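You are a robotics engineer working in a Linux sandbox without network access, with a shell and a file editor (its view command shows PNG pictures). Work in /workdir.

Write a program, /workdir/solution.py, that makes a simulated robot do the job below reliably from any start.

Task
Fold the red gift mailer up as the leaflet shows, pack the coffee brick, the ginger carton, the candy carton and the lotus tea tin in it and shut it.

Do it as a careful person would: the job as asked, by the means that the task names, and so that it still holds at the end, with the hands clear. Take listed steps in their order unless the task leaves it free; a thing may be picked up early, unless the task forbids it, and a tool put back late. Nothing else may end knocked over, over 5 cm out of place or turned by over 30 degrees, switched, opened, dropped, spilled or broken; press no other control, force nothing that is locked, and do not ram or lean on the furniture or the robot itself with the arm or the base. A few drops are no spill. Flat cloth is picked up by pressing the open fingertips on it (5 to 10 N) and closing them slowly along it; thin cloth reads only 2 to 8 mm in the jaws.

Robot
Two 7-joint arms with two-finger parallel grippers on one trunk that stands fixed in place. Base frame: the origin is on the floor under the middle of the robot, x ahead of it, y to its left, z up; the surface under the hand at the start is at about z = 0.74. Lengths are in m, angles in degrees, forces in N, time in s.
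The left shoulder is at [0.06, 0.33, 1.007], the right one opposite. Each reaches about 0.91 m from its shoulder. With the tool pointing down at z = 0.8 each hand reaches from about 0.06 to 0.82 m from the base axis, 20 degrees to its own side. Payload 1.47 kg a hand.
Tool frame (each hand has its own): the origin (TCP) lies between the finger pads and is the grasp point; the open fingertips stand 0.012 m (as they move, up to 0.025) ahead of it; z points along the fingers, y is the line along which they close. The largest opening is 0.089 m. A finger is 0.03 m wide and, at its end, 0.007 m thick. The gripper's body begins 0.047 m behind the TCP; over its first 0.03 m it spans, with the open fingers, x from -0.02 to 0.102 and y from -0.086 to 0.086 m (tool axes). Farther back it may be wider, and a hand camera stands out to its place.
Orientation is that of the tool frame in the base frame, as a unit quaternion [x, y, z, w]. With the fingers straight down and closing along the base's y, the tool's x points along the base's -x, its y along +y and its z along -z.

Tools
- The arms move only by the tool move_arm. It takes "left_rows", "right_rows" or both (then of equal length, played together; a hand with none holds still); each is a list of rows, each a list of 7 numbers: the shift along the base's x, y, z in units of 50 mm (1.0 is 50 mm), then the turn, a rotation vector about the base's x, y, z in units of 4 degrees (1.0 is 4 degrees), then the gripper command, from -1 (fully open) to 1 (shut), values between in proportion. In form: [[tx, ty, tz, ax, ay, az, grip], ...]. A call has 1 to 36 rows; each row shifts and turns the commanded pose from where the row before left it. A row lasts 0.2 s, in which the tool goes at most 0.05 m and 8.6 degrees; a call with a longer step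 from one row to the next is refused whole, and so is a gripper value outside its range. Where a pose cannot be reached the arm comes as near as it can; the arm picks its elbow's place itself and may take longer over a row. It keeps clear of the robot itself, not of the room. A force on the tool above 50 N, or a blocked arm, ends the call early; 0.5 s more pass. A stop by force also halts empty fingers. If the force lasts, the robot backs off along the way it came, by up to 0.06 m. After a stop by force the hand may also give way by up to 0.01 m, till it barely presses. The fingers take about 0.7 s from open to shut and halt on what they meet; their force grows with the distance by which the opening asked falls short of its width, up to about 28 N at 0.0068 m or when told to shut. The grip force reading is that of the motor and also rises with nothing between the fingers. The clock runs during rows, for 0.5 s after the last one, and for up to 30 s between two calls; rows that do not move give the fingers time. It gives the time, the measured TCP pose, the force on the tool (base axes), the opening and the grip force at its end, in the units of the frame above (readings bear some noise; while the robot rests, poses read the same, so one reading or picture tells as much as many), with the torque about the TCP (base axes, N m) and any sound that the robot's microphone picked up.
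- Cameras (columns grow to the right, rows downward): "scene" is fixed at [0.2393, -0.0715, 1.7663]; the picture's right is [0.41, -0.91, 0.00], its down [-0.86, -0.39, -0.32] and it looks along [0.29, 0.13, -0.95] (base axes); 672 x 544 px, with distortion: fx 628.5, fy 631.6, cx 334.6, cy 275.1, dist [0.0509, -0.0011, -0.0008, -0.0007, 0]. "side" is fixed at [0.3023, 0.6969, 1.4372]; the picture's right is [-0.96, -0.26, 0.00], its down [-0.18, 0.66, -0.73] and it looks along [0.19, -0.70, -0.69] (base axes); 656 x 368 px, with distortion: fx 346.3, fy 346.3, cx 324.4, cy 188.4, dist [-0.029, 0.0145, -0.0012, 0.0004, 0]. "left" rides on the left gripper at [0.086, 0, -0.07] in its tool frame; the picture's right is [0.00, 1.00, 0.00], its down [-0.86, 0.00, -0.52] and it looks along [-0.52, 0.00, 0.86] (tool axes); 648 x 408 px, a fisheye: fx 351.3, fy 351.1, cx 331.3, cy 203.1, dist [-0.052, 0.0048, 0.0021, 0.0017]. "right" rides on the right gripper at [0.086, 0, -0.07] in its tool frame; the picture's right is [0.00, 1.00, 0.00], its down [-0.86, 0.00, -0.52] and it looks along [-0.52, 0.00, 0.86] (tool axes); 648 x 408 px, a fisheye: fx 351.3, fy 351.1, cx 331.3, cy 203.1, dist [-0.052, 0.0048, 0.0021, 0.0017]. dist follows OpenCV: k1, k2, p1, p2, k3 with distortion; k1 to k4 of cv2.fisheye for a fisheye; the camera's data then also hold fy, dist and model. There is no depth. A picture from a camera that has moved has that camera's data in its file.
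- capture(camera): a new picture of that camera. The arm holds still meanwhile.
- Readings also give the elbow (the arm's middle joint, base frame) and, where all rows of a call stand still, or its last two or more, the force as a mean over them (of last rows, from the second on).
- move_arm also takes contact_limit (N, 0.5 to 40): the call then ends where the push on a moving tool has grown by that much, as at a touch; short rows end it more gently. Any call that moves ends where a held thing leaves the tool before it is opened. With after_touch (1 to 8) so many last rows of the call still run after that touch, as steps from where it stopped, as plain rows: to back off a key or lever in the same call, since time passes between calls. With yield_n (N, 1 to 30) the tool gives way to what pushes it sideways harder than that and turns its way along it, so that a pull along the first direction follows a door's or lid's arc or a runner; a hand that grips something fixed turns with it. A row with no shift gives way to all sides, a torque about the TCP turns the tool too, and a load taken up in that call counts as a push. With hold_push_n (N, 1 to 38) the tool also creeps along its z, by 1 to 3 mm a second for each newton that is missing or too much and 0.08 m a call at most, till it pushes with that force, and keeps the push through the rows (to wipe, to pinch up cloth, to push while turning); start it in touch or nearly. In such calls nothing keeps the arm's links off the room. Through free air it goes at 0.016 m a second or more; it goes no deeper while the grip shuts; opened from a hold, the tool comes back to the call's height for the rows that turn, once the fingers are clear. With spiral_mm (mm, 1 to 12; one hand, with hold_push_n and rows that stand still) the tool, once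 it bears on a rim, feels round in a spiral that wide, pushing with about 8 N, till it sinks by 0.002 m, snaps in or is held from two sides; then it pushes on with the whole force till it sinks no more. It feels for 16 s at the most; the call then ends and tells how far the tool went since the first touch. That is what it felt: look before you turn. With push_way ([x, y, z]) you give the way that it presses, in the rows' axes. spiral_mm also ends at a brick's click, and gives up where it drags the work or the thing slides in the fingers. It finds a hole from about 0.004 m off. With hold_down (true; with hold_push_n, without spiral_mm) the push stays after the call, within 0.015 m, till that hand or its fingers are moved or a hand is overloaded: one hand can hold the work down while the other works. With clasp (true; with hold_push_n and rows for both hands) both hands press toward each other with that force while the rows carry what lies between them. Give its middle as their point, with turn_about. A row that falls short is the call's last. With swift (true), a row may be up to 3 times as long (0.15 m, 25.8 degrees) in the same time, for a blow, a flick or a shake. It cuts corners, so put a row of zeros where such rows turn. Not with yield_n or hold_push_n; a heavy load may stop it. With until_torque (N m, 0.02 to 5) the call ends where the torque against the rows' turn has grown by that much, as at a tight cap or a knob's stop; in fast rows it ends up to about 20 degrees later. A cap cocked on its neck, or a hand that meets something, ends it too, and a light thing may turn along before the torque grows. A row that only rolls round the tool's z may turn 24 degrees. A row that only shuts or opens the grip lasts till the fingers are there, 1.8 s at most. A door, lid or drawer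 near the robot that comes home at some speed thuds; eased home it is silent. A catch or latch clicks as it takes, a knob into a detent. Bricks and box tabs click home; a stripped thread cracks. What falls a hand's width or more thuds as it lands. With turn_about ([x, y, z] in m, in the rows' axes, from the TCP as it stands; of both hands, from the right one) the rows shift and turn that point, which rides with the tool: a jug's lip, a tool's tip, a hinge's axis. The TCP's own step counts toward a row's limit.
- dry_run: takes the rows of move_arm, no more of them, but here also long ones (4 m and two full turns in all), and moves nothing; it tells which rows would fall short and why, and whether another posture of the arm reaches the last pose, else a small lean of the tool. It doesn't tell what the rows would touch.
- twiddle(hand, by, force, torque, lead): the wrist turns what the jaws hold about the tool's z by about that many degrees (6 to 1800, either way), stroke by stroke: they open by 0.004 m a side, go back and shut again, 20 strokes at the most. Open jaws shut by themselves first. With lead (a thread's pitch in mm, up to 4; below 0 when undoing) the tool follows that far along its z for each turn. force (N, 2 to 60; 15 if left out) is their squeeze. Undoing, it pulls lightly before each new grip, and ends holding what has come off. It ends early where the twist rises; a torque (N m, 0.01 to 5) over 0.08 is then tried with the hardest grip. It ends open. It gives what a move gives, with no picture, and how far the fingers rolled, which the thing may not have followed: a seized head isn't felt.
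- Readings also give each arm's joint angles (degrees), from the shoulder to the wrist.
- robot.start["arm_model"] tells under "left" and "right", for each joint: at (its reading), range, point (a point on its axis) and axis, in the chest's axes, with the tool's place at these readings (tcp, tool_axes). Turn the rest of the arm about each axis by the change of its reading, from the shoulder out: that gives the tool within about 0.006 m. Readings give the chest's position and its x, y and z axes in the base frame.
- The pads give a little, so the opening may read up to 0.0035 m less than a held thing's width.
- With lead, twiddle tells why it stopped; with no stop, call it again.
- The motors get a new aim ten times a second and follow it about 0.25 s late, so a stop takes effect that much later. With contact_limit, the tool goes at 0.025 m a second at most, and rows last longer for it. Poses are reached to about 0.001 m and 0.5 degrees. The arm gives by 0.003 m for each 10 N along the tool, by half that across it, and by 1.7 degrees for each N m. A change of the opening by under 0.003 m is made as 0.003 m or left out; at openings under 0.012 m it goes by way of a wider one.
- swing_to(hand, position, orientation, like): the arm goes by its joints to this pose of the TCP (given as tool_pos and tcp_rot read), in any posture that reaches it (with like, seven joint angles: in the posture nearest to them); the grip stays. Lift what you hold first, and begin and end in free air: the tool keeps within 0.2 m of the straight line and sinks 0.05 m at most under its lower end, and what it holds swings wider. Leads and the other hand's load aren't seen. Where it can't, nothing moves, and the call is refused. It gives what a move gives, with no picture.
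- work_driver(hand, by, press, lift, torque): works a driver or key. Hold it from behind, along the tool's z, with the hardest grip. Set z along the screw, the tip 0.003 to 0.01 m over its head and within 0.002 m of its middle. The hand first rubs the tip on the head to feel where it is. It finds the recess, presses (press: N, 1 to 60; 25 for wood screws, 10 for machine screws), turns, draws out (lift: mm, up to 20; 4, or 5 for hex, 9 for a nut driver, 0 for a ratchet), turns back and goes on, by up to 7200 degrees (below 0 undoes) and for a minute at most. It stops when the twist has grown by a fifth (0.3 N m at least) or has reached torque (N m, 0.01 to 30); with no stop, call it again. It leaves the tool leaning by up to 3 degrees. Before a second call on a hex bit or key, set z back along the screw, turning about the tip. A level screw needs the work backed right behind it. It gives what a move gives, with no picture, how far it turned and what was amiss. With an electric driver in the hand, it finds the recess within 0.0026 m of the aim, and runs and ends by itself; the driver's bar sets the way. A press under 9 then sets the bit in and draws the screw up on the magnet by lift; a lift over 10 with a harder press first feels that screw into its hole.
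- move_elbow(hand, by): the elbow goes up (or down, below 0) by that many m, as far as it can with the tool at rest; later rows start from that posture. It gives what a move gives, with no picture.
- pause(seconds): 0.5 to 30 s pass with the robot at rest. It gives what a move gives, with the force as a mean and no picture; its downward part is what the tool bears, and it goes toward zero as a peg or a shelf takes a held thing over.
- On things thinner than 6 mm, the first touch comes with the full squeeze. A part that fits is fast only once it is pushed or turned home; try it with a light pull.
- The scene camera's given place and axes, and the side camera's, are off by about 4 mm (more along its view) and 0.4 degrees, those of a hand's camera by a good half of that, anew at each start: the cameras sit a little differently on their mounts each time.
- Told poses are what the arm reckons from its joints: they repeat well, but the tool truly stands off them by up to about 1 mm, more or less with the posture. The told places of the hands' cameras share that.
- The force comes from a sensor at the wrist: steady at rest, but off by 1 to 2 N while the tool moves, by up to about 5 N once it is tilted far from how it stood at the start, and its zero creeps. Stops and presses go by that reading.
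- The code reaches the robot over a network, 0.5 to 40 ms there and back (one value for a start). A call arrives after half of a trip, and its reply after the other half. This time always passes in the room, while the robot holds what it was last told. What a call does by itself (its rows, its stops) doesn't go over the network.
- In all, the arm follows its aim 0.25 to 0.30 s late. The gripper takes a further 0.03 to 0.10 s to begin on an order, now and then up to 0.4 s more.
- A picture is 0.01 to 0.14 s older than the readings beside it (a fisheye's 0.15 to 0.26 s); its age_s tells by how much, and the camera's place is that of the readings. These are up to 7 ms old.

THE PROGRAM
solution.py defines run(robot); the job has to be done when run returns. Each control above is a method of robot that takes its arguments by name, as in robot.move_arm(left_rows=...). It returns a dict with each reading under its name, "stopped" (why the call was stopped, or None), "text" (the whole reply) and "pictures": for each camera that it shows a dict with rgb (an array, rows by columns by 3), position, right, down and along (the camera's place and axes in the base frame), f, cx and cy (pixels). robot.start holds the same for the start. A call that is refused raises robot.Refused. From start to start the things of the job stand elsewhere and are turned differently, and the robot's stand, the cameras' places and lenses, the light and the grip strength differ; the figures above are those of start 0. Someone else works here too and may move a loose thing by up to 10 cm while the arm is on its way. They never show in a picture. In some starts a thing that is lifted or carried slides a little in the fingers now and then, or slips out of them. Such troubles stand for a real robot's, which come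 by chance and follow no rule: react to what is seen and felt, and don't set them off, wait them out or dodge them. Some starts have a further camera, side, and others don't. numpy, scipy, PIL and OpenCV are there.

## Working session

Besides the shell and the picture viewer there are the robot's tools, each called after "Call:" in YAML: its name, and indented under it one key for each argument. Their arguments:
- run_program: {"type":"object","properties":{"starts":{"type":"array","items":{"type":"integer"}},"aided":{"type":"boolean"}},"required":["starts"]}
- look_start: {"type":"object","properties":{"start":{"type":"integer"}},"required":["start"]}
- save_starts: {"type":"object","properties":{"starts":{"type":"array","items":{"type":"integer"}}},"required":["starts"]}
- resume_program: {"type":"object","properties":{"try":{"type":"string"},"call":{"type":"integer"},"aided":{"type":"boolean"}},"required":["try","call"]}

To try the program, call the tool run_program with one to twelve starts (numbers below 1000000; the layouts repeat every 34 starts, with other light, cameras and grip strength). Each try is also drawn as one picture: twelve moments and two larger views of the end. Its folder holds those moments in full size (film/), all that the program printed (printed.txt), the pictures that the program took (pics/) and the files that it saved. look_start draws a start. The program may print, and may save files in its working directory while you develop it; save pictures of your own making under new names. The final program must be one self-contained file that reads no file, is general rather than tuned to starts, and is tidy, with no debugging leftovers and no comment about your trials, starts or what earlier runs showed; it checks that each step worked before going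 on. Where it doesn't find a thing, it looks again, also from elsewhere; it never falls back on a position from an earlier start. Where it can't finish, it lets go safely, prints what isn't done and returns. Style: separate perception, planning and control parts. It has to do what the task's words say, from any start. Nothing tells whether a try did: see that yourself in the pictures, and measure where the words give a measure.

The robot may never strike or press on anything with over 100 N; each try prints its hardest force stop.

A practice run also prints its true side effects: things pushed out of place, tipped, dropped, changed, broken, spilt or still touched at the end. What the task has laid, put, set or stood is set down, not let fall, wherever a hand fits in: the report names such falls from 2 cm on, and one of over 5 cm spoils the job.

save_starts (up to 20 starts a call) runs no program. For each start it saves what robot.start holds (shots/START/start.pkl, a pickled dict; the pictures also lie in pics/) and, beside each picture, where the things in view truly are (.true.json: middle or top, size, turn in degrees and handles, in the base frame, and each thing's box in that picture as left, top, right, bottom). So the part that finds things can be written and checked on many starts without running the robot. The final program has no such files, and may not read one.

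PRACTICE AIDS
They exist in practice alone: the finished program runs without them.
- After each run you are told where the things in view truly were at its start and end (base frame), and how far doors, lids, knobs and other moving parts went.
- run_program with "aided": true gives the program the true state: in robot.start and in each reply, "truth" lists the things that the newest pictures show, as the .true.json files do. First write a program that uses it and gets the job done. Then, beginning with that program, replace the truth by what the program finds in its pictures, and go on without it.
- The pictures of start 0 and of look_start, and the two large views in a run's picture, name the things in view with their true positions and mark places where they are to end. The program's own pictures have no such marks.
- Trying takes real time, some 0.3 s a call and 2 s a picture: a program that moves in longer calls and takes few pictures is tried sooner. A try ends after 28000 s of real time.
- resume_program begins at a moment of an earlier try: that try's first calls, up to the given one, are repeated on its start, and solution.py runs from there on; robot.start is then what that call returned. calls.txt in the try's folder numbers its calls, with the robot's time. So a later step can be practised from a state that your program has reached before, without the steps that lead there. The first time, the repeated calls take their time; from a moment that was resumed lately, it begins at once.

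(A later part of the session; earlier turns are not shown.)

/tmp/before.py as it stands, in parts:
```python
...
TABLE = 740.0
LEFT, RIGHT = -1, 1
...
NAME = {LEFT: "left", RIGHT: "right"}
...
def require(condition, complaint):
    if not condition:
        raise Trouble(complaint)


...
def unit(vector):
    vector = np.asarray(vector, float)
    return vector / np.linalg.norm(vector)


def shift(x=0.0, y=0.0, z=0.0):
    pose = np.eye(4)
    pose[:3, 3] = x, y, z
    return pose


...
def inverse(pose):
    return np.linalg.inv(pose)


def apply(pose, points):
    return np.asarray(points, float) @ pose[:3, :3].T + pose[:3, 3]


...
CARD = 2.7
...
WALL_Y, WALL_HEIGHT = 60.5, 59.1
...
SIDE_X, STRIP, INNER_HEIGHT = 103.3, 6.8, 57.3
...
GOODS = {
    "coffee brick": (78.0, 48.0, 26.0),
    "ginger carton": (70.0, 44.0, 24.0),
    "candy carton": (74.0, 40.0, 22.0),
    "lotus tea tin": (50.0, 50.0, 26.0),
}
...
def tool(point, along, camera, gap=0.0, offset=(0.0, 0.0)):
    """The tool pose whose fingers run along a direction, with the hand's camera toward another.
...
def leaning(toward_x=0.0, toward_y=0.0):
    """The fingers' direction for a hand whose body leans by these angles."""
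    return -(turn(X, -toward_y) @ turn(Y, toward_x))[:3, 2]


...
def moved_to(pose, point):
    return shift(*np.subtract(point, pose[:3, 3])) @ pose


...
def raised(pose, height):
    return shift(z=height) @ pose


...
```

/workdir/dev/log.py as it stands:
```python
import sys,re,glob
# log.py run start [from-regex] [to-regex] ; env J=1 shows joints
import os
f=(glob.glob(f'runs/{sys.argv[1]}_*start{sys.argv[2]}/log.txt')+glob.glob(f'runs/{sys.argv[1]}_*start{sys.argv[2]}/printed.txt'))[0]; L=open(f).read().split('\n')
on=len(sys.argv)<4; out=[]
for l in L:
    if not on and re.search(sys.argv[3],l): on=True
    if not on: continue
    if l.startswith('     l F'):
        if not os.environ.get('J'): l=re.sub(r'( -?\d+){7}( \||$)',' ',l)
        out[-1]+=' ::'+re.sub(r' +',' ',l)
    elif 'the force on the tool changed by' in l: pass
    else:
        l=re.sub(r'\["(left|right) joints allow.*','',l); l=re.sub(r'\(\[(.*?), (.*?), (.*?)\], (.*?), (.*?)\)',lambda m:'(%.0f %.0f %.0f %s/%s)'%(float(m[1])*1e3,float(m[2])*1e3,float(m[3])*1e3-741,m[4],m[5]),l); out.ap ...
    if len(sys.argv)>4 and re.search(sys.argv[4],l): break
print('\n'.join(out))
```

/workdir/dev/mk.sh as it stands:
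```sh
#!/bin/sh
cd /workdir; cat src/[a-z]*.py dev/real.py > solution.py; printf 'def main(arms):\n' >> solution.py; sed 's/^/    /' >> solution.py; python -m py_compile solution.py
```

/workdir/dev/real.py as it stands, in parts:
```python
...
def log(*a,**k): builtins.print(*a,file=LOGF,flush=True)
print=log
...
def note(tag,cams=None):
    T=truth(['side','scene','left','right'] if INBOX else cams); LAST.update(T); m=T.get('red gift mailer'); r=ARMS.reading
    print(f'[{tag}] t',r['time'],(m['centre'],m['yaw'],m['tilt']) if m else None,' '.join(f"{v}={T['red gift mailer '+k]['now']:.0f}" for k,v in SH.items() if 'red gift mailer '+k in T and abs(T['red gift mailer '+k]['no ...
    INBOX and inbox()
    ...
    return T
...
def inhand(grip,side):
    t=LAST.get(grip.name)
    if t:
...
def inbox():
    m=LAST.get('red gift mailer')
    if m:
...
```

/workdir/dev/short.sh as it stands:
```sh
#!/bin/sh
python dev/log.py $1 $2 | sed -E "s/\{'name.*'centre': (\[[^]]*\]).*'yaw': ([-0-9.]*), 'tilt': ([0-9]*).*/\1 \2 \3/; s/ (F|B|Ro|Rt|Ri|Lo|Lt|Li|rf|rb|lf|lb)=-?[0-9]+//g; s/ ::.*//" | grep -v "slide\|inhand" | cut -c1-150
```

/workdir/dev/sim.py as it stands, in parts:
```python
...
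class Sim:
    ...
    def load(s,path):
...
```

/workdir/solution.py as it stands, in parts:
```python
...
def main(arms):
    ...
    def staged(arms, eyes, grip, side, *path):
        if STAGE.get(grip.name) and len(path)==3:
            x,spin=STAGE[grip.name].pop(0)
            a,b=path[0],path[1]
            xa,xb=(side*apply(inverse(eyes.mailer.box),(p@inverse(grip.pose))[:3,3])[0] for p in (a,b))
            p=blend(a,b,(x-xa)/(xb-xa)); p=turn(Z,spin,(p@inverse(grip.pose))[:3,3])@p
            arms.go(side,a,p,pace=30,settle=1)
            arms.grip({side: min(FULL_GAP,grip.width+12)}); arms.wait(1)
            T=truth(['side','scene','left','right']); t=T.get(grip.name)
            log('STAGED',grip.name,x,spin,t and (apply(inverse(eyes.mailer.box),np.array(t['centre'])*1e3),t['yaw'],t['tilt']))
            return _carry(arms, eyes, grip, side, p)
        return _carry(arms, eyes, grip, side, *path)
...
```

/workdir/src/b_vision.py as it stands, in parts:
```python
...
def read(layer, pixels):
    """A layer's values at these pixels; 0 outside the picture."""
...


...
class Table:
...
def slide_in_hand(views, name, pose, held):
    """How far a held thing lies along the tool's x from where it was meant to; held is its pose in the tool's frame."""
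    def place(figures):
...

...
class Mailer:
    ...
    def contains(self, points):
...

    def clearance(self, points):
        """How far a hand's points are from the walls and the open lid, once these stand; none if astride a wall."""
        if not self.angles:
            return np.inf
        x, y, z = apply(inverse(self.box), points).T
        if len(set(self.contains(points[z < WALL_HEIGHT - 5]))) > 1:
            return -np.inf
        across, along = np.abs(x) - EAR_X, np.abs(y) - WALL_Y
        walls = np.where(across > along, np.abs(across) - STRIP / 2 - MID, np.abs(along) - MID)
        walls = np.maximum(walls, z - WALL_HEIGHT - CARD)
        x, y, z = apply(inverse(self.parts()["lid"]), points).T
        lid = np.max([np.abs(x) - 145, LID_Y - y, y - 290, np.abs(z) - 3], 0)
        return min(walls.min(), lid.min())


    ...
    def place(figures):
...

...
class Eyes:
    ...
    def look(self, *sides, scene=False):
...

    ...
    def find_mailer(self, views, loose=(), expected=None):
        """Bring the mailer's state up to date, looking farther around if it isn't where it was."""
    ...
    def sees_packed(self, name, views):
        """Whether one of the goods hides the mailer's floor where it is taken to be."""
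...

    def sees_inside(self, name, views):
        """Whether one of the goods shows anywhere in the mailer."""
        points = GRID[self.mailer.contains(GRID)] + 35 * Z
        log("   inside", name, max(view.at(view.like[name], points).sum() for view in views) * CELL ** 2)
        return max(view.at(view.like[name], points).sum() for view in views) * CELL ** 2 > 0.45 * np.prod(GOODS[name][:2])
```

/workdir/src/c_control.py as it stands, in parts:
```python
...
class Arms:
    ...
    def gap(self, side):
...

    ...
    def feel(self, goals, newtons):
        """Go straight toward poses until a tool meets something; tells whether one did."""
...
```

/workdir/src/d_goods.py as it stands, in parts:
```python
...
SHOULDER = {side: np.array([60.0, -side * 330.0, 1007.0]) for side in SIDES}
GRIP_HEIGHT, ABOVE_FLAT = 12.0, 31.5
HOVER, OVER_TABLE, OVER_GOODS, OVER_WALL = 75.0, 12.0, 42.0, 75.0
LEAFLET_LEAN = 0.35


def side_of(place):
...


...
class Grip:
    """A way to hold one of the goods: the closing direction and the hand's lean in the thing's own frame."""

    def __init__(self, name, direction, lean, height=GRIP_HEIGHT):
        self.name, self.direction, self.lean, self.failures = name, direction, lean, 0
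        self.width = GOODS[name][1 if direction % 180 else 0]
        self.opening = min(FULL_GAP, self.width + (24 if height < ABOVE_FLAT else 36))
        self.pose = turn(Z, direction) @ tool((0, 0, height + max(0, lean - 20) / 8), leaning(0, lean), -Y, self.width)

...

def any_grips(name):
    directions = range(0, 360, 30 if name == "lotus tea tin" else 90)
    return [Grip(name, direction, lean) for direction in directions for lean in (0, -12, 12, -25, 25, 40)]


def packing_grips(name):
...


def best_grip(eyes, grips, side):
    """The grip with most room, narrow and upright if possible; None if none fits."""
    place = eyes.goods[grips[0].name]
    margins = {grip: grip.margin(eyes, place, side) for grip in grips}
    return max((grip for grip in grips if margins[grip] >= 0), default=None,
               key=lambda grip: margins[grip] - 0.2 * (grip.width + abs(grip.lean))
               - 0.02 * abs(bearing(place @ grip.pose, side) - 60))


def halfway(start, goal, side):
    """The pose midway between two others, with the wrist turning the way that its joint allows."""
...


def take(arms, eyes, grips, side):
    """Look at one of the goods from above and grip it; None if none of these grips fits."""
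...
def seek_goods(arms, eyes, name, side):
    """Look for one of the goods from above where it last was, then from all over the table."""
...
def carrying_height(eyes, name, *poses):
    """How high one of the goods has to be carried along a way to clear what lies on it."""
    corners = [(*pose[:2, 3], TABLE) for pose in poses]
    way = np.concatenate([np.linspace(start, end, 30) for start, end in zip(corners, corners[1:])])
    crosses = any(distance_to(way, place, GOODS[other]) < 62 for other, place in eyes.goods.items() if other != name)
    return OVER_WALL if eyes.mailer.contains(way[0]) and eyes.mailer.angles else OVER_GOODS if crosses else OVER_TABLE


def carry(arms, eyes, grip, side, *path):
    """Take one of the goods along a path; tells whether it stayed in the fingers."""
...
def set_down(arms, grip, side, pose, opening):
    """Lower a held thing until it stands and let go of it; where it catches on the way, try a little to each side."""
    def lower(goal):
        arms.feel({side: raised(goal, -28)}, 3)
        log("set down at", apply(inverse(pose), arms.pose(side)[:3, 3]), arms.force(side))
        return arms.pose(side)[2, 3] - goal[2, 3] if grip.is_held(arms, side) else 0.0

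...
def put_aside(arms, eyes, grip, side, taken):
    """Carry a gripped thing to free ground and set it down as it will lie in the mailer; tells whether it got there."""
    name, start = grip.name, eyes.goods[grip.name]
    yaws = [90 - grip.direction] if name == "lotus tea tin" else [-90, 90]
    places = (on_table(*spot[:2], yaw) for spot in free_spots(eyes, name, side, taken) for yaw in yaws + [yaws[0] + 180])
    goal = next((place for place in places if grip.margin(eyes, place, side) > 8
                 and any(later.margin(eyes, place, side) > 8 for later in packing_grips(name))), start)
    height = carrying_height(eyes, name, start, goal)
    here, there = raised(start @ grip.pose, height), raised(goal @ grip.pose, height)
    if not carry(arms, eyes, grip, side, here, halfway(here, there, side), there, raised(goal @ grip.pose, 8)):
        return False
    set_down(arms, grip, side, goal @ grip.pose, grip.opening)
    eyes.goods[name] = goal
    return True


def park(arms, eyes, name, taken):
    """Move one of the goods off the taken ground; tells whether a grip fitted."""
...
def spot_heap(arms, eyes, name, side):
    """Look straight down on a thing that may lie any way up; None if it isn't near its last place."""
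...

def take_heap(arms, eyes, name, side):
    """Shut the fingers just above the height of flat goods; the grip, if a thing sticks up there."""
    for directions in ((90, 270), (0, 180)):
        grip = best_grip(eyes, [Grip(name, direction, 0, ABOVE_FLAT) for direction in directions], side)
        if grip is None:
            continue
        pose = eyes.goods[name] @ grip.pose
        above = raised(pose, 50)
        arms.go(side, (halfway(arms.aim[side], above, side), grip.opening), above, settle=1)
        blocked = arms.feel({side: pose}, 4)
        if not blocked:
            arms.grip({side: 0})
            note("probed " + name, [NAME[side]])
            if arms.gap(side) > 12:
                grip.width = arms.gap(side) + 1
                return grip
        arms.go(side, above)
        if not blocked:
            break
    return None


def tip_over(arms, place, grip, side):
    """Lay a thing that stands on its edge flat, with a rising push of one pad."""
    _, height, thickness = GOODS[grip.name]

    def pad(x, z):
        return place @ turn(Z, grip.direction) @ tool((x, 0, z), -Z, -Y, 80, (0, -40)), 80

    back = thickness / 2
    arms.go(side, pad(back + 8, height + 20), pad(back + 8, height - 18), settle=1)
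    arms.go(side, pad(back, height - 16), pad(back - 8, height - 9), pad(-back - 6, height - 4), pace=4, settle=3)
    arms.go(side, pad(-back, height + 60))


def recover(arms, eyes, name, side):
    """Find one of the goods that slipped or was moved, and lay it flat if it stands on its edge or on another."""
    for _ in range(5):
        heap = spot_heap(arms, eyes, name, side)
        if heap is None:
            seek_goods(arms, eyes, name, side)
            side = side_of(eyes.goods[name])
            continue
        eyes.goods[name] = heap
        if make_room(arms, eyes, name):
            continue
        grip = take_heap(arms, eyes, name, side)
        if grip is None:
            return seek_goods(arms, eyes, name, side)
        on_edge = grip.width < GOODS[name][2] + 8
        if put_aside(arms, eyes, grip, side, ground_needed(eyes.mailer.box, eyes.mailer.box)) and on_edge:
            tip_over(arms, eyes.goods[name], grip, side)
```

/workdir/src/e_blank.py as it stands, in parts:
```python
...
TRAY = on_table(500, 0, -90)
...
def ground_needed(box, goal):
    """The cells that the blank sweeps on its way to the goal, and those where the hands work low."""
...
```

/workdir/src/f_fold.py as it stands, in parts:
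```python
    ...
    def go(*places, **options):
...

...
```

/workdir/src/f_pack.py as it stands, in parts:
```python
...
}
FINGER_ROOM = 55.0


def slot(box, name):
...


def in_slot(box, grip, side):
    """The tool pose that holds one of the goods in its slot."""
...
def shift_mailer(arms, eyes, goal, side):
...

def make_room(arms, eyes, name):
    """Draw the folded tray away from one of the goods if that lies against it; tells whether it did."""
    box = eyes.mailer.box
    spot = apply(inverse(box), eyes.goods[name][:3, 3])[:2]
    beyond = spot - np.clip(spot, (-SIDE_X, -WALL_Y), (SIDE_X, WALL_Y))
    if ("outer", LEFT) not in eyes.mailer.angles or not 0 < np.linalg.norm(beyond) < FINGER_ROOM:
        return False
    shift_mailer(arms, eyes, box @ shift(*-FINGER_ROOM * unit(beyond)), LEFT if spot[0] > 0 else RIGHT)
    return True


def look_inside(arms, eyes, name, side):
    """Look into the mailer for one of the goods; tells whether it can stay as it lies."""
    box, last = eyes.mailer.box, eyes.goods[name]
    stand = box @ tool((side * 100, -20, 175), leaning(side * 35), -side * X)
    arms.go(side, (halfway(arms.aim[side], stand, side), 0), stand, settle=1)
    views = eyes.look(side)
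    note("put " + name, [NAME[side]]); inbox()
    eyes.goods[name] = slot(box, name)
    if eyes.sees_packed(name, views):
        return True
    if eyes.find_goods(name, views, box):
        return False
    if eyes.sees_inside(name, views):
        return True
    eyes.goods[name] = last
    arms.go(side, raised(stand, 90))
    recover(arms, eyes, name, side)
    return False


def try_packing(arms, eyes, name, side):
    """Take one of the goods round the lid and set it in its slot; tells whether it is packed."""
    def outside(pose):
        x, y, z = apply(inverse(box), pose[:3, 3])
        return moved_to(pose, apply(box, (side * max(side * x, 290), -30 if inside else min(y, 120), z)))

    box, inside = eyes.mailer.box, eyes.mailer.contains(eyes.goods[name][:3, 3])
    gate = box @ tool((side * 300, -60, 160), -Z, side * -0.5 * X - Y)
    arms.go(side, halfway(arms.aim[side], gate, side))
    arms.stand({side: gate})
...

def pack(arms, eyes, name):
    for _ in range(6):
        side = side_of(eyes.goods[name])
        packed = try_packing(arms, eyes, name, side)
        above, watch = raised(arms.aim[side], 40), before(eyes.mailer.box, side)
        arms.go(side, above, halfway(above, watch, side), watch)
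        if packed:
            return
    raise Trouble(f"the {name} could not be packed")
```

```bash
cd /workdir; python - <<'EOF'
def sub(path, old, new):
    s=open(path).read(); assert s.count(old)==1,(path,old,s.count(old)); open(path,'w').write(s.replace(old,new))
def cut(path, start, end, new):
    s=open(path).read(); i=s.index(start); j=s.index(end,i) if end else len(s); open(path,'w').write(s[:i]+new+s[j:])
V,D,P='src/b_vision.py','src/d_goods.py','src/f_pack.py'
sub(V,'''y - 290, np.abs(z) - 3], 0)''','''y - 290, z - 3, -60 - z], 0)''')
sub(V,'''    def clearance(self, points):''','''    def way_to(self, place):
        """The shortest way from the finished tray to a place, in the mailer's frame; endless before it is finished."""
        spot = apply(inverse(self.box), place[:3, 3])[:2]
        return spot - np.clip(spot, (-SIDE_X, -WALL_Y), (SIDE_X, WALL_Y)) if ("outer", LEFT) in self.angles else np.inf

    def distance(self, place):
        return np.linalg.norm(self.way_to(place))

    def clearance(self, points):''')
cut(V,'''
    def sees_inside''',None,'')
sub(D,'GRIP_HEIGHT, ABOVE_FLAT = 12.0, 31.5\n','GRIP_HEIGHT, ABOVE_FLAT, ABOVE_WALL = 12.0, 31.5, 67.0\n')
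sub(D,'LEAFLET_LEAN = 0.35\n','FINGER_ROOM = 55.0\nLEAFLET_LEAN = 0.35\n')
sub(P,'FINGER_ROOM = 55.0\n','')
sub(D,'''lean, height=GRIP_HEIGHT):
        self.name, self.direction, self.lean, self.failures = name, direction, lean, 0
''','''lean, height=GRIP_HEIGHT, play=24):
        self.name, self.direction, self.lean, self.play, self.failures = name, direction, lean, play, 0
''')
sub(D,'self.width + (24 if height < ABOVE_FLAT else 36))','self.width + play)')
sub(D,'''def any_grips(name):
    directions = range(0, 360, 30 if name == "lotus tea tin" else 90)
    return [Grip(name, direction, lean) for direction in directions for lean in (0, -12, 12, -25, 25, 40)]
''','''def directions_for(name):
    return range(0, 360, 30 if name == "lotus tea tin" else 90)


def any_grips(name):
    return [Grip(name, direction, lean) for direction in directions_for(name) for lean in (0, -12, 12, -25, 25, 40)]
''')
sub(D,'key=lambda grip: margins[grip] - 0.2 *','key=lambda grip: margins[grip] + grip.play - 0.2 *')
sub(D,'raised(goal, -28)}, 3)','raised(goal, -ABOVE_WALL)}, 3)')
cut(D,'def take_heap(','def tip_over(','''def take_heap(arms, eyes, name, side, height):
    """Shut the fingers at a height over the place of one of the goods; the grip, if the thing reaches up there."""
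    for directions in ((90, 270), [direction for direction in directions_for(name) if direction % 180 != 90]):
        grip = best_grip(eyes, [Grip(name, direction, lean, height, play)
                                for direction in directions for lean in (0, -12, 12) for play in (36, 24, 12)], side)
        log("   heap grip", height, grip and (grip.direction, grip.lean, grip.play))
        if grip is None:
            continue
        pose = eyes.goods[name] @ grip.pose
        high = raised(pose, 190 - height)
        arms.go(side, (halfway(arms.aim[side], high, side), grip.opening), high, raised(pose, HOVER), settle=1)
        blocked = arms.feel({side: pose}, 4)
        if not blocked:
            arms.grip({side: 0})
            note("probed " + name, [NAME[side]])
            if arms.gap(side) > 12:
                grip.width = arms.gap(side) + 1
                return grip
        arms.go(side, high)
        if not blocked:
            break
    return None


''')
cut(D,'def recover(',None,'''def probing_heights(distance):
    """Where to feel for a thing that doesn't lie flat on the table, by its distance from the tray."""
    if distance == 0:
        return ABOVE_WALL, ABOVE_FLAT + CARD, GRIP_HEIGHT + CARD
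    return (ABOVE_WALL if distance < FINGER_ROOM else ABOVE_FLAT,)


def recover(arms, eyes, name, side):
    """Find one of the goods that slipped or was moved and lay it flat on the table, unless it is wedged in the tray."""
    for _ in range(6):
        heap = spot_heap(arms, eyes, name, side)
        if heap is None:
            seek_goods(arms, eyes, name, side)
            side = side_of(eyes.goods[name])
            continue
        eyes.goods[name], distance = heap, eyes.mailer.distance(heap)
        grips = (take_heap(arms, eyes, name, side, height) for height in probing_heights(distance))
        grip = next(filter(None, grips), None)
        if grip:
            on_edge = grip.width < GOODS[name][2] + 8
            if put_aside(arms, eyes, grip, side, ground_needed(eyes.mailer.box, eyes.mailer.box)) and on_edge:
                tip_over(arms, eyes.goods[name], grip, side)
        elif distance == 0:
            return
        elif not make_room(arms, eyes, name):
            return seek_goods(arms, eyes, name, side)
''')
cut(P,'def make_room(','def pack(','''def make_room(arms, eyes, name):
    """Draw the tray away from one of the goods if that lies against it; tells whether it did."""
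    if not 0 < eyes.mailer.distance(eyes.goods[name]) < FINGER_ROOM:
        return False
    away = -FINGER_ROOM * unit(eyes.mailer.way_to(eyes.goods[name]))
    shift_mailer(arms, eyes, eyes.mailer.box @ shift(*away), RIGHT if away[0] > 0 else LEFT)
    return True


def look_inside(arms, eyes, name, side):
    """Look into the mailer; tells whether one of the goods lies in its slot."""
    stand = eyes.mailer.box @ tool((side * 100, -20, 175), leaning(side * 35), -side * X)
    arms.go(side, (halfway(arms.aim[side], stand, side), 0), stand, settle=1)
    views = eyes.look(side)
    note("put " + name, [NAME[side]]); inbox()
    return eyes.sees_packed(name, views)


def put_in(arms, eyes, grip, side):
    """Carry a gripped thing round the lid and set it in its slot; tells whether it lies there."""
    name, box, start = grip.name, eyes.mailer.box, arms.aim[side]
    x, y, z = apply(inverse(box), start[:3, 3])
    outside = moved_to(start, apply(box, (side * max(side * x, 290), min(y, 120), z)))
    gate = moved_to(in_slot(box, grip, side), apply(box, (side * 270, -50, z)))
    height = carrying_height(eyes, name, start, outside, gate)
    way = [raised(pose, height) for pose in (start, outside, halfway(outside, gate, side), gate)]
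    gate = raised(gate, max(height, OVER_GOODS))
    if not carry(arms, eyes, grip, side, *way, gate):
        return False
    slide = slide_in_hand(eyes.look(side), name, arms.pose(side), inverse(grip.pose))
    inhand(grip, side)
    box = eyes.find_mailer(eyes.look(-side, scene=True), {"lid": 4}).box
    goal = shift(*-slide * unit(in_slot(box, grip, side)[:3, 0] * (1, 1, 0))) @ in_slot(box, grip, side)
    above = raised(goal, OVER_WALL - CARD)
    if not carry(arms, eyes, grip, side, raised(gate, above[2, 3] - gate[2, 3]), above, raised(goal, 30)):
        return False
    set_down(arms, grip, side, goal, grip.width + 6)
    eyes.goods[name] = slot(box, name)
    return look_inside(arms, eyes, name, side)


def try_packing(arms, eyes, name, side):
    """Take one of the goods and put it in, or else bring it where it can be taken; tells whether it is in the mailer."""
    gate = eyes.mailer.box @ tool((side * 300, -60, 160), -Z, side * -0.5 * X - Y)
    arms.go(side, halfway(arms.aim[side], gate, side))
    arms.stand({side: gate})
    if eyes.mailer.distance(eyes.goods[name]) > 0:
        grip = take(arms, eyes, packing_grips(name), side)
        if grip is None:
            require(make_room(arms, eyes, name) or park(arms, eyes, name, ground_needed(TRAY, TRAY)),
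                    f"no grip fits the {name}")
            return False
        if put_in(arms, eyes, grip, side):
            return True
    recover(arms, eyes, name, side)
    return eyes.mailer.distance(eyes.goods[name]) == 0


''')
EOF
sed -i 's/        arms.go(side,a,p,pace=30,settle=1)/        arms.go(side,a,p,pace=30,settle=1)/' dev/stage_carry.txt
(echo "restore('065_start61/s6'); STAGE={'ginger carton':[(100,0),(85,0),(-38,0)],'lotus tea tin':[(100,0),(85,0),(55,0)]}"; cat dev/stage_carry.txt; echo "job(7,9)"; echo "shift_mailer(arms,eyes,on_table(544,-91,-80),RIGHT)"; echo "job(9,11)") | sh dev/mk.sh
```

```text
(no output)
```

Call:
resume_program:
  try: "065_start61"
  call: 409
  aided: true

```text
start 61: the program ran to its end; ended at 1310 s after 632 calls; force stops 0; side effects: tet ginger was dropped, not set down; tet tea was dropped, not set down; ginger carton was let fall 7 cm into its place; lotus tea tin was let fall 6 cm into its place; picture: runs/088_start61/film.png
truly, at the start (base frame, m): red gift mailer middle [0.532, -0.109, 0.741], turned -69.0 degrees; coffee brick middle [0.603, 0.157, 0.753], turned -71.0 degrees; red gift mailer inside top [0.536, -0.107, 0.743], turned -69.0 degrees; ginger carton middle [0.557, 0.268, 0.752], turned 12.0 degrees; candy carton middle [0.729, -0.528, 0.751], turned 137.0 degrees; lotus tea tin middle [0.559, -0.421, 0.753], turned 124.0 degrees; red gift mailer right front ear middle [0.495, -0.259, 0.741], turned to -0.0 degrees (shut 90.0, open 0.0); red gift mailer right inner wall middle [0.604, -0.293, 0.741], turned to 0.0 degrees (shut 90.0, open 0.0); red gift mailer right wall top middle [0.592, -0.263, 0.741], turned to 0.0 degrees (shut 90.0, open 0.0); red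 gift mailer right outer wall middle [0.58, -0.233, 0.741], turned to -0.0 degrees (shut 90.0, open 0.0); red gift mailer left inner wall middle [0.461, 0.076, 0.741], turned to 0.0 degrees (shut 90.0, open 0.0); red gift mailer front wall middle [0.449, -0.141, 0.741], turned to 0.0 degrees (shut 90.0, open 0.0); red gift mailer left wall top middle [0.473, 0.046, 0.741], turned to 0.0 degrees (shut 90.0, open 0.0); red gift mailer left front ear middle [0.404, -0.022, 0.741], turned to -0.0 degrees (shut 90.0, open 0.0); red gift mailer left outer wall middle [0.485, 0.016, 0.741], turned to -0.0 degrees (shut 90.0, open 0.0); red gift mailer right back ear middle [0.661, -0.195, 0.741], turned to 0.0 degrees (shut 90.0, open 0.0)
truly, at the end (base frame, m): ginger carton middle [0.56, -0.038, 0.755], turned 89.0 degrees; candy carton middle [0.511, -0.048, 0.754], turned 88.0 degrees; red gift mailer right wall top middle [0.535, -0.099, 0.801], turned to 88.9 degrees (shut 90.0, open 0.0); red gift mailer left wall top middle [0.536, 0.101, 0.8], turned to 92.5 degrees (shut 90.0, open 0.0); red gift mailer right lid wing middle [0.532, -0.091, 0.79], turned to 88.6 degrees (shut 90.0, open 0.0); red gift mailer left lid wing middle [0.534, 0.094, 0.79], turned to 88.6 degrees (shut 90.0, open 0.0); red gift mailer right outer wall middle [0.535, -0.102, 0.771], turned to 89.5 degrees (shut 90.0, open 0.0); red gift mailer left outer wall middle [0.536, 0.105, 0.771], turned to 89.5 degrees (shut 90.0, open 0.0); red gift mailer lid middle [0.538, 0.001, 0.811], turned to 79.5 degrees (shut 90.0, open 0.0); red gift mailer tuck flap middle [0.479, 0.002, 0.796], turned to 97.6 degrees (shut 90.0, open 0.0); red gift mailer front wall middle [0.475, 0.002, 0.771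], turned to 89.5 degrees (shut 90.0, open 0.0); red gift mailer back wall middle [0.596, 0.001, 0.771], turned to 90.0 degrees (shut 90.0, open 0.0)
truly, parts that move: red gift mailer right front ear turns from 90 (shut) to 0 (open) degrees: -0 at the start, -0 to 89.5 on the way, 89.5 at the end; red gift mailer right inner wall turns from 90 (shut) to 0 (open) degrees: 0 at the start, 0 to 90.4 on the way, 90.4 at the end; red gift mailer right wall top turns from 90 (shut) to 0 (open) degrees: 0 at the start, 0 to 91.4 on the way, 88.9 at the end; red gift mailer right outer wall turns from 90 (shut) to 0 (open) degrees: -0 at the start, -0 to 89.7 on the way, 89.5 at the end; red gift mailer left inner wall turns from 90 (shut) to 0 (open) degrees: 0 at the start, 0 to 86.8 on the way, 86.8 at the end; red gift mailer front wall turns from 90 (shut) to 0 (open) degrees: 0 at the start, 0 to 89.5 on the way, 89.5 at the end; red gift mailer left wall top turns from 90 (shut) to 0 (open) degrees: 0 at the start, 0 to 92.6 on the way, 92.5 at the end; red gift mailer left front ear turns from 90 (shut) to 0 (open) degrees: -0 at the start, -0 to 89.5 on the way, 89.5 at the end
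done
NOT DONE press the lid shut
```

```bash
cd /workdir; sh dev/short.sh 088 61
```

```text
 see ginger carton [575.7 370.9 90.5] err [0.7 1.9 0.5] n 42 0.91 like 0.99
[gripped ginger carton] t 480.5 (536 1 0 -91.0/0)
 see mailer [535.4 2.2 -90.9] err [-0.6 1.2 0.1] L=-9(?) n 402 0.96
STAGED ginger carton 100 0 (array([-99.8, -4.9, 74. ]), 88.0, 2)
The ginger carton slipped out of the fingers.
 heap ginger carton 1215 [532.1 124.9 775. ] [0.532, 0.102, 0.814] 88.0 2
 heap ginger carton 1018 [532.4 110.5 775. ] [0.532, 0.102, 0.814] 88.0 2
 heap grip 67.0 None
 heap grip 67.0 (180, 0, 36)
[probed ginger carton] t 505.4 (536 1 0 -91.0/0) L=-9
set down at [-1.3 -0.2 59.8] [ 0.1 -0.1 -0.4]
 heap ginger carton 762 [574.5 303.1 775. ] [0.574, 0.31, 0.752] -90.0 0
 heap ginger carton 744 [574.9 309.4 775. ] [0.574, 0.31, 0.752] -90.0 0
 heap grip 31.5 (270, 0, 36)
[probed ginger carton] t 531.0 (536 1 0 -91.0/0) L=-9
 see ginger carton [575. 311.6 89.6] err [ 1. 1.6 -0.4] n 32 0.70 like 0.62
 see ginger carton [576. 312.2 90.2] err [2. 2.2 0.2] n 40 0.87 like 1.00
[gripped ginger carton] t 547.4 (536 1 0 -91.0/0) L=-9
 see mailer [535.5 2.2 -90.7] err [-0.5 1.2 0.3] L=-9(?) n 394 0.96
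STAGED ginger carton 85 0 (array([-78.8, -0.5, 62. ]), -94.0, 43)
The ginger carton slipped out of the fingers.
 heap ginger carton 988 [538.1 99.1 775. ] [0.536, 0.081, 0.802] -94.0 43
 heap ginger carton 961 [536.4 88.7 775. ] [0.536, 0.081, 0.802] -94.0 43
 heap grip 67.0 None
 heap grip 67.0 (180, 0, 36)
[probed ginger carton] t 573.0 (536 1 0 -91.0/0) L=-9
 >> 574.1 stopped in row 3 (left hand): the held thing left the tool; the commanded pose is now the measured one
The ginger carton slipped out of the fingers.
 heap ginger carton 1128 [562.7 91.8 775. ] [0.56, 0.078, 0.797] -146.0 67
 heap ginger carton 862 [561.2 84.7 775. ] [0.56, 0.078, 0.797] -146.0 67
 heap grip 67.0 (90, -12, 36)
[probed ginger carton] t 590.0 (542 13 0 -88.0/0) L=-9
set down at [1.9 0. 9.1] [0.1 0.3 0.8]
 heap ginger carton 647 [554.4 345.8 775. ] [0.554, 0.348, 0.762] -112.0 90
 heap ginger carton 455 [554.1 350.6 775. ] [0.554, 0.348, 0.762] -112.0 90
 heap grip 31.5 (270, 0, 36)
[probed ginger carton] t 615.5 (542 13 0 -88.0/0) L=-9
set down at [ 0.6 0. -1.1] [0.4 0.2 0.4]
 heap ginger carton 529 [563.8 341.2 775. ] [0.563, 0.342, 0.762] -90.0 90
 heap ginger carton 457 [563.8 345.2 775. ] [0.563, 0.342, 0.762] -90.0 90
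 heap grip 31.5 (270, 0, 36)
[probed ginger carton] t 638.3 (542 13 0 -88.0/0) L=-9
set down at [-0.1 -0.5 -0.6] [0.4 0.2 0.7]
 heap ginger carton 75 [547.5 310.6 775. ] [0.532, 0.343, 0.752] -90.0 0
 see ginger carton [533.4 344.9 90.2] err [1.4 1.9 0.2] n 37 0.80 like 1.00
 heap ginger carton 704 [534.1 335.6 775. ] [0.532, 0.343, 0.752] -90.0 0
 heap ginger carton 697 [532. 342.7 775. ] [0.532, 0.343, 0.752] -90.0 0
 heap grip 31.5 (270, 0, 36)
[probed ginger carton] t 667.2 (542 13 0 -88.0/0) L=-9
 see ginger carton [533. 344.1 88.3] err [ 1. 1.1 -1.7] n 38 0.83 like 0.76
 see ginger carton [533.3 343.7 89.6] err [ 1.3 0.7 -0.4] n 42 0.91 like 1.00
[gripped ginger carton] t 683.3 (542 13 0 -88.0/0) L=-9
 see mailer [541.8 13.9 -88.6] err [-0.2 0.9 -0.6] L=-9(?) n 401 0.96
STAGED ginger carton -38 0 (array([36.6, 28.3, 15. ]), -92.0, 0)
The ginger carton slipped out of the fingers.
 heap ginger carton 749 [571.2 -26.4 775. ] [0.571, -0.022, 0.755] -92.0 0
 heap ginger carton 733 [571.4 -21.6 775. ] [0.571, -0.022, 0.755] -92.0 0
 heap grip 67.0 None
 heap grip 67.0 (180, -12, 36)
[probed ginger carton] t 709.1 (542 13 0 -88.0/0) L=-9
 heap grip 34.2 None
 heap grip 34.2 (180, -12, 12)
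[probed ginger carton] t 718.5 (542 13 0 -88.0/0) L=-9
 >> 719.3 stopped in row 2 (left hand): the held thing left the tool; the commanded pose is now the measured one
 heap grip 14.7 None
 heap grip 14.7 (180, -12, 12)
[probed ginger carton] t 728.1 (542 13 0 -88.0/0) L=-9
set down at [1. 0.7 1.5] [ 0.5 -0.2 -0.2]
 heap ginger carton 766 [575.7 311.5 775. ] [0.575, 0.319, 0.752] 92.0 0
 heap ginger carton 736 [575.5 319.7 775. ] [0.575, 0.319, 0.752] 92.0 0
 heap grip 31.5 (270, 0, 36)
[probed ginger carton] t 751.2 (562 21 0 -91.0/0) L=-11
 see ginger carton [575.9 320.5 -88. ] err [ 0.9 1.5 -0. ] n 37 0.80 like 0.54
 see ginger carton [576.2 321. -88.2] err [ 1.2 2. -0.2] n 45 0.98 like 1.00
[gripped ginger carton] t 767.4 (562 21 0 -91.0/0) L=-11
 see mailer [561.4 21.7 -91.7] err [-0.6 0.7 -0.7] L=-11(?) n 415 0.99
set down at [ 0. -0.3 0.1] [ 0.6 -0.4 0.1]
[put ginger carton] t 782.8 (562 20 0 -91.0/0) L=-11
 inbox cof [-40.5 -31.7 16. ] 5/0 | gin [37.5 27.7 15. ] -1/0 | can [ 47.3 -19.2 14. ] -1/0
 packed ginger carton red 0.00 like 0.74
KEPT s8 786.0
 see lotus tea tin [ 558.8 -420. 0. ] err [-0.2 1. 0. ] n 33 0.89 like 0.47
[gripped lotus tea tin] t 795.8 (562 20 0 -91.0/0) L=-11
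 >> 798.7 stopped in row 10 (right hand): the held thing left the tool; the commanded pose is now the measured one
The lotus tea tin slipped out of the fingers.
 heap lotus tea tin 460 [ 538.4 -276.7 775. ] [0.541, -0.287, 0.753] 126.0 0
 heap lotus tea tin 452 [ 541. -286. 775.] [0.541, -0.287, 0.753] 126.0 0
 heap grip 31.5 (90, 0, 36)
[probed lotus tea tin] t 813.4 (562 20 0 -91.0/0)
 see lotus tea tin [ 540.5 -287.5 -0. ] err [-0.5 -0.5 0. ] n 32 0.74 like 0.78
 see lotus tea tin [ 541.7 -286.2 -0. ] err [0.7 0.8 0. ] n 36 0.90 like 0.49
[gripped lotus tea tin] t 830.3 (562 20 0 -91.0/0)
 see mailer [562.2 21.3 -91.6] err [ 0.2 1.3 -0.6] L=-11(?) n 411 0.96
STAGED lotus tea tin 100 0 (array([25.6, -7.5, 39. ]), 168.0, 177)
The lotus tea tin slipped out of the fingers.
 heap lotus tea tin 529 [553.4 -7.6 775. ] [0.554, -0.004, 0.779] 168.0 177
 heap lotus tea tin 520 [553.1 -5.8 775. ] [0.554, -0.004, 0.779] 168.0 177
 heap grip 67.0 (90, 0, 12)
[probed lotus tea tin] t 853.7 (562 20 0 -91.0/0) L=-11
 heap grip 34.2 None
 heap grip 34.2 (180, 0, 36)
[probed lotus tea tin] t 864.6 (562 20 0 -91.0/0) L=-11
 >> 866.1 stopped in row 5 (right hand): the held thing left the tool; the commanded pose is now the measured one
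The lotus tea tin slipped out of the fingers.
 heap lotus tea tin 549 [543.5 -11.8 775. ] [0.545, -0.007, 0.779] 165.0 177
 heap lotus tea tin 532 [544.7 -9.2 775. ] [0.545, -0.007, 0.779] 165.0 177
 heap grip 67.0 (90, 12, 36)
[probed lotus tea tin] t 880.0 (562 20 0 -91.0/0) L=-11
 heap grip 34.2 None
 heap grip 34.2 (180, 0, 36)
[probed lotus tea tin] t 890.4 (562 20 0 -91.0/0) L=-11
set down at [ 1.3 -1.5 26.4] [ 0.6 -0.2 0.8]
 heap lotus tea tin 457 [ 575.7 -297.2 775. ] [0.576, -0.304, 0.753] -5.0 180
 heap lotus tea tin 441 [ 575.8 -302.8 775. ] [0.576, -0.304, 0.753] -5.0 180
 heap grip 31.5 (90, 0, 36)
[probed lotus tea tin] t 914.5 (562 20 0 -91.0/0) L=-11
 see lotus tea tin [ 576. -305. 0.] err [ 0. -1. 0.] n 27 0.61 like 1.00
 see lotus tea tin [ 576.1 -303.6 0. ] err [0.1 0.4 0. ] n 35 0.95 like 1.00
[gripped lotus tea tin] t 931.0 (562 20 0 -91.0/0) L=-11
 see mailer [562.1 21.1 -91.6] err [ 0.1 1.1 -0.6] L=-10(?) n 409 0.96
STAGED lotus tea tin 85 0 (array([ 59.1, -32.5, 50. ]), -4.0, 88)
The lotus tea tin slipped out of the fingers.
 heap lotus tea tin 508 [526.2 -45.4 775. ] [0.528, -0.037, 0.79] -4.0 88
 heap lotus tea tin 395 [526.4 -39.5 775. ] [0.528, -0.037, 0.79] -4.0 88
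 heap grip 67.0 (90, 0, 36)
[probed lotus tea tin] t 956.6 (562 20 0 -91.0/0) L=-11
 >> 958.3 stopped in row 6 (right hand): the held thing left the tool; the commanded pose is now the measured one
The lotus tea tin slipped out of the fingers.
 heap lotus tea tin 465 [530.8 -55.6 775. ] [0.531, -0.046, 0.79] -5.0 88
 heap lotus tea tin 386 [530.2 -49.7 775. ] [0.531, -0.046, 0.79] -5.0 88
 heap grip 67.0 (90, 0, 36)
[probed lotus tea tin] t 974.0 (562 20 0 -91.0/0) L=-11
set down at [ 0.4 0.5 25.3] [ 0.9 -0.3 1.2]
 heap lotus tea tin 463 [ 573.5 -333.6 775. ] [0.574, -0.345, 0.753] 171.0 0
 heap lotus tea tin 450 [ 572.8 -344.5 775. ] [0.574, -0.345, 0.753] 171.0 0
 heap grip 31.5 (90, 0, 36)
[probed lotus tea tin] t 1005.1 (562 20 0 -91.0/0) L=-11
 see lotus tea tin [ 572.9 -344.3 0. ] err [-1.1 0.7 0. ] n 30 0.68 like 0.68
 see lotus tea tin [ 573.4 -344.5 0. ] err [-0.6 0.5 0. ] n 33 0.87 like 0.49
[gripped lotus tea tin] t 1021.9 (562 20 0 -91.0/0) L=-11
 see mailer [562.1 21.3 -91.7] err [ 0.1 1.3 -0.7] L=-10(?) n 409 0.96
STAGED lotus tea tin 55 0 (array([47.4, -0.7, 40. ]), -134.0, 4)
The lotus tea tin slipped out of the fingers.
 heap lotus tea tin 579 [558. -31.6 775. ] [0.56, -0.026, 0.78] -134.0 4
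 heap lotus tea tin 544 [559.1 -28.1 775. ] [0.56, -0.026, 0.78] -134.0 4
 heap grip 67.0 (90, 0, 36)
[probed lotus tea tin] t 1047.0 (562 20 0 -91.0/0) L=-11
 heap grip 34.2 None
 heap grip 34.2 None
 heap grip 14.7 None
 heap grip 14.7 None
KEPT s9 1050.5
 see mailer [561.9 21.6 -91.8] err [-0.1 1.6 -0.8] L=-10(-11) n 365 0.94
[shifted] t 1063.3 (544 -91 0 -80.0/0) L=-10
 inbox cof [-39.9 -30.5 16. ] 5/0 | gin [38.6 28.7 15. ] 0/0 | can [ 48.5 -18.7 14. ] -1/0 | lot [44.5 -0.7 40. ] -43/4
 see mailer [544.3 -89.7 -80.3] err [ 0.3 1.3 -0.3] L=-10(?) T=1(-0) lw=0(-2) rw=2(1) n 418 0.97
 see mailer [545.7 -89.8 -80.3] err [ 1.7 1.2 -0.3] L=-10(?) n 405 0.94
[shifted] t 1084.0 (534 0 0 -90.0/0) L=-10
 inbox cof [-40. -31. 16.] 5/0 | gin [39. 28. 15.] -1/0 | can [ 48. -19. 14.] -1/0 | lot [45. -1. 40.] -43/4
 see mailer [534.6 1.3 -90.4] err [ 0.6 1.3 -0.4] L=-10(?) T=1(-0) lw=-0(-2) rw=2(1) n 392 0.93
[tuck pinched] t 1105.7 (535 0 0 -90.0/0) L=-11
[tuck over] t 1113.5 (536 0 0 -90.0/0) L=-11 T=111
[tuck left] t 1127.8 (535 0 0 -90.0/0) L=-11 T=64
[wings pinched] t 1131.7 (535 1 1 -90.0/0) L=-11
[wings in] t 1134.7 (534 2 0 -91.0/0) L=-12 T=64 rw=92 lw=92
[lid tipped] t 1137.3 (537 1 0 -91.0/0) rw=92 lw=92
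[presser on] t 1145.5 (537 1 0 -91.0/0) L=42 T=64 rw=87 lw=92
[lid half] t 1155.4 (535 1 0 -90.0/0) L=53 T=60 rw=88 lw=88
[tuck pushed] t 1158.0 (536 1 0 -91.0/0) L=54 T=117 rw=88 lw=88
[tuck in] t 1159.5 (537 1 0 -91.0/0) L=69 T=105 rw=88 lw=88
[guide off] t 1161.5 (536 1 0 -91.0/0) L=73 T=102 rw=88 lw=88
KEPT s10 1161.5
feel True [-1.5 2. 98.4]
[pressed] t 1163.2 (536 1 0 -91.0/0) L=78 T=99 rw=89 lw=89
 miss right 1164.2 [ 1.1 -2.5 -1.8] F 1.8 
feel [ -0.2 -23.4 103.1]
[pressed front] t 1170.4 (536 1 0 -91.0/0) L=78 T=99 rw=89 lw=89
 see mailer [537.1 3. -90.6] err None L=82(?) n 541 0.93
[shut] t 1183.0 None L=78 T=99 rw=89 lw=89
 likeliest lid (90, 87, 84, 80, 70, 50) [ 0. 30.8 74.2 77.9 -36.1 -877.3]
Trouble: the lid is not down
[trouble] t 1183.0 None L=78 T=99 rw=89 lw=89
 see mailer [536.1 2.1 -90.6] err None(90)(91) L=80(78) n 610 0.89
feel True [ 1.5 5.2 97.5]
[pressed] t 1201.3 None L=79 T=99 rw=89 lw=89
feel [ 0.9 -21.8 102.4]
[pressed front] t 1208.6 None L=79 T=98 rw=89 lw=89
 see mailer [536.9 1.7 -90.7] err None L=80(?) n 558 0.92
[shut] t 1223.4 None L=79 T=98 rw=89 lw=89
 likeliest lid (90, 87, 84, 80, 70, 50) [ 0. 14. 47.7 89.6 -6.8 -842.6]
Trouble: the lid is not down
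[trouble] t 1223.4 None L=79 T=98 rw=89 lw=89
 see mailer [536.3 2.6 -90.5] err None(90)(91) L=80(79) n 613 0.92
feel True [ 0. 4.5 97.8]
[pressed] t 1240.9 None L=79 T=98 rw=89 lw=89
feel [ 0.4 -22. 102.4]
[pressed front] t 1248.2 None L=79 T=98 rw=89 lw=89
 see mailer [536.5 1.7 -90.7] err None L=79(?) n 544 0.89
[shut] t 1263.8 None L=79 T=98 rw=89 lw=89
 likeliest lid (90, 87, 84, 80, 70, 50) [ 0. 15.2 47.5 93.8 -9.8 -845.1]
Trouble: the lid is not down
[trouble] t 1263.8 None L=79 T=98 rw=89 lw=89
 see mailer [536.3 3. -90.4] err None(90)(90) L=81(79) n 636 0.95
feel True [ 0.6 4.2 97.6]
[pressed] t 1282.4 None L=79 T=98 rw=89 lw=89
feel [ 0.4 -23.2 102.9]
[pressed front] t 1289.7 None L=80 T=98 rw=89 lw=89
 see mailer [536.4 1.5 -90.7] err None L=80(?) n 547 0.94
[shut] t 1305.1 None L=80 T=98 rw=89 lw=89
 likeliest lid (90, 87, 84, 80, 70, 50) [ 0. 30.4 67.2 95.8 -9. -848.3]
Trouble: the lid is not down
[trouble] t 1305.1 None L=80 T=98 rw=89 lw=89
NOT DONE press the lid shut
```

```bash
cd /workdir; python - <<'EOF'
def sub(path, old, new):
    s=open(path).read(); assert s.count(old)==1,(path,old,s.count(old)); open(path,'w').write(s.replace(old,new))
V,D,P='src/b_vision.py','src/d_goods.py','src/f_pack.py'
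sub(D,'''    return OVER_WALL if eyes.mailer.contains(way[0]) and eyes.mailer.angles else OVER_GOODS if crosses else OVER_TABLE
''','''    return OVER_WALL if eyes.mailer.distance(poses[0]) < FINGER_ROOM else OVER_GOODS if crosses else OVER_TABLE


def at_gate(box, pose, side):
    """A pose shifted level to the place beside the tray from which the way in is clear of the lid."""
    return moved_to(pose, apply(box, (side * 270, -50, pose[2, 3] - TABLE)))
''')
sub(D,'''    if not carry(arms, eyes, grip, side, here, halfway(here, there, side), there, raised(goal @ grip.pose, 8)):
''','''    out = [here, at_gate(eyes.mailer.box, here, side)] if height == OVER_WALL else [here]
    if not carry(arms, eyes, grip, side, *out, halfway(out[-1], there, side), there, raised(goal @ grip.pose, 8)):
''')
sub(P,'''    gate = moved_to(in_slot(box, grip, side), apply(box, (side * 270, -50, z)))
''','''    gate = at_gate(box, moved_to(in_slot(box, grip, side), start[:3, 3]), side)
''')
EOF
grep -n " 413.0 " runs/065_start61/calls.txt; python -c "
import pickle; d=pickle.load(open('/workdir/runs/065_start61/s4.pkl','rb')); print({k:v[:2,3].round() for k,v in d['goods'].items()}, d['angles'].keys())"
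(echo "restore('065_start61/s4'); STAGE={'coffee brick':[(82,0),(45,0)],'candy carton':[(78,0)],'ginger carton':[(65,0),(10,0)],'lotus tea tin':[(55,0)]}"; cat dev/stage_carry.txt; echo "job(5,11)") | sh dev/mk.sh
```

```text
360:360 413.0 s swing_to
361:361 413.0 s capture
{'coffee brick': array([672., 305.]), 'ginger carton': array([576., 370.]), 'candy carton': array([ 725., -526.]), 'lotus tea tin': array([ 558., -419.])} dict_keys(['front', 'back', 'lid', ('front ear', 1), ('front ear', -1), ('back ear', -1), ('back ear', 1), ('outer', 1), ('strip', 1), ('inner', 1), ('outer', -1), ('strip', -1), ('inner', -1)])
```

Call:
resume_program:
  try: "065_start61"
  call: 361
  aided: true

```text
start 61: the program ran to its end; ended at 819 s after 311 calls; force stops 0; side effects: tet coffee was dropped, not set down; tet tea was dropped, not set down; coffee brick was let fall 7 cm into its place; ginger carton was let fall 2 cm into its place; lotus tea tin was let fall 6 cm into its place; picture: runs/089_start61/film.png
truly, at the start (base frame, m): red gift mailer middle [0.532, -0.109, 0.741], turned -69.0 degrees; coffee brick middle [0.603, 0.157, 0.753], turned -71.0 degrees; red gift mailer inside top [0.536, -0.107, 0.743], turned -69.0 degrees; ginger carton middle [0.557, 0.268, 0.752], turned 12.0 degrees; candy carton middle [0.729, -0.528, 0.751], turned 137.0 degrees; lotus tea tin middle [0.559, -0.421, 0.753], turned 124.0 degrees; red gift mailer right front ear middle [0.495, -0.259, 0.741], turned to -0.0 degrees (shut 90.0, open 0.0); red gift mailer right inner wall middle [0.604, -0.293, 0.741], turned to 0.0 degrees (shut 90.0, open 0.0); red gift mailer right wall top middle [0.592, -0.263, 0.741], turned to 0.0 degrees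 (shut 90.0, open 0.0); red gift mailer right outer wall middle [0.58, -0.233, 0.741], turned to -0.0 degrees (shut 90.0, open 0.0); red gift mailer left inner wall middle [0.461, 0.076, 0.741], turned to 0.0 degrees (shut 90.0, open 0.0); red gift mailer front wall middle [0.449, -0.141, 0.741], turned to 0.0 degrees (shut 90.0, open 0.0); red gift mailer left wall top middle [0.473, 0.046, 0.741], turned to 0.0 degrees (shut 90.0, open 0.0); red gift mailer left front ear middle [0.404, -0.022, 0.741], turned to -0.0 degrees (shut 90.0, open 0.0); red gift mailer left outer wall middle [0.485, 0.016, 0.741], turned to -0.0 degrees (shut 90.0, open 0.0); red gift mailer right back ear middle [0.661, -0.195, 0.741], turned to 0.0 degrees (shut 90.0, open 0.0)
truly, at the end (base frame, m): red gift mailer right wall top middle [0.537, -0.1, 0.8], turned to 91.2 degrees (shut 90.0, open 0.0); red gift mailer left wall top middle [0.539, 0.101, 0.8], turned to 92.4 degrees (shut 90.0, open 0.0); red gift mailer right outer wall middle [0.536, -0.103, 0.771], turned to 89.5 degrees (shut 90.0, open 0.0); red gift mailer left outer wall middle [0.539, 0.104, 0.771], turned to 89.5 degrees (shut 90.0, open 0.0); red gift mailer right lid wing middle [0.537, -0.092, 0.776], turned to 88.9 degrees (shut 90.0, open 0.0); red gift mailer right inner wall middle [0.537, -0.096, 0.771], turned to 88.1 degrees (shut 90.0, open 0.0); red gift mailer left inner wall middle [0.539, 0.097, 0.771], turned to 86.9 degrees (shut 90.0, open 0.0); red gift mailer lid middle [0.538, 0.001, 0.798], turned to 91.0 degrees (shut 90.0, open 0.0); red gift mailer front wall middle [0.477, 0.001, 0.771], turned to 89.1 degrees (shut 90.0, open 0.0); red gift mailer back wall middle [0.598, 0.0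, 0.771], turned to 91.3 degrees (shut 90.0, open 0.0)
truly, parts that move: red gift mailer right front ear turns from 90 (shut) to 0 (open) degrees: -0 at the start, -31 to 157.8 on the way, 89.5 at the end; red gift mailer right inner wall turns from 90 (shut) to 0 (open) degrees: 0 at the start, 0 to 107.8 on the way, 88.1 at the end; red gift mailer right wall top turns from 90 (shut) to 0 (open) degrees: 0 at the start, 0 to 95.1 on the way, 91.2 at the end; red gift mailer right outer wall turns from 90 (shut) to 0 (open) degrees: -0 at the start, -0 to 90.5 on the way, 89.5 at the end; red gift mailer left inner wall turns from 90 (shut) to 0 (open) degrees: 0 at the start, 0 to 109.6 on the way, 86.9 at the end; red gift mailer front wall turns from 90 (shut) to 0 (open) degrees: 0 at the start, 0 to 139 on the way, 89.1 at the end; red gift mailer left wall top turns from 90 (shut) to 0 (open) degrees: 0 at the start, 0 to 98.1 on the way, 92.4 at the end; red gift mailer left front ear turns from 90 (shut) to 0 (open) degrees: -0 at the start, -6.5 to 157 on the way, 89.5 at the end
done
```

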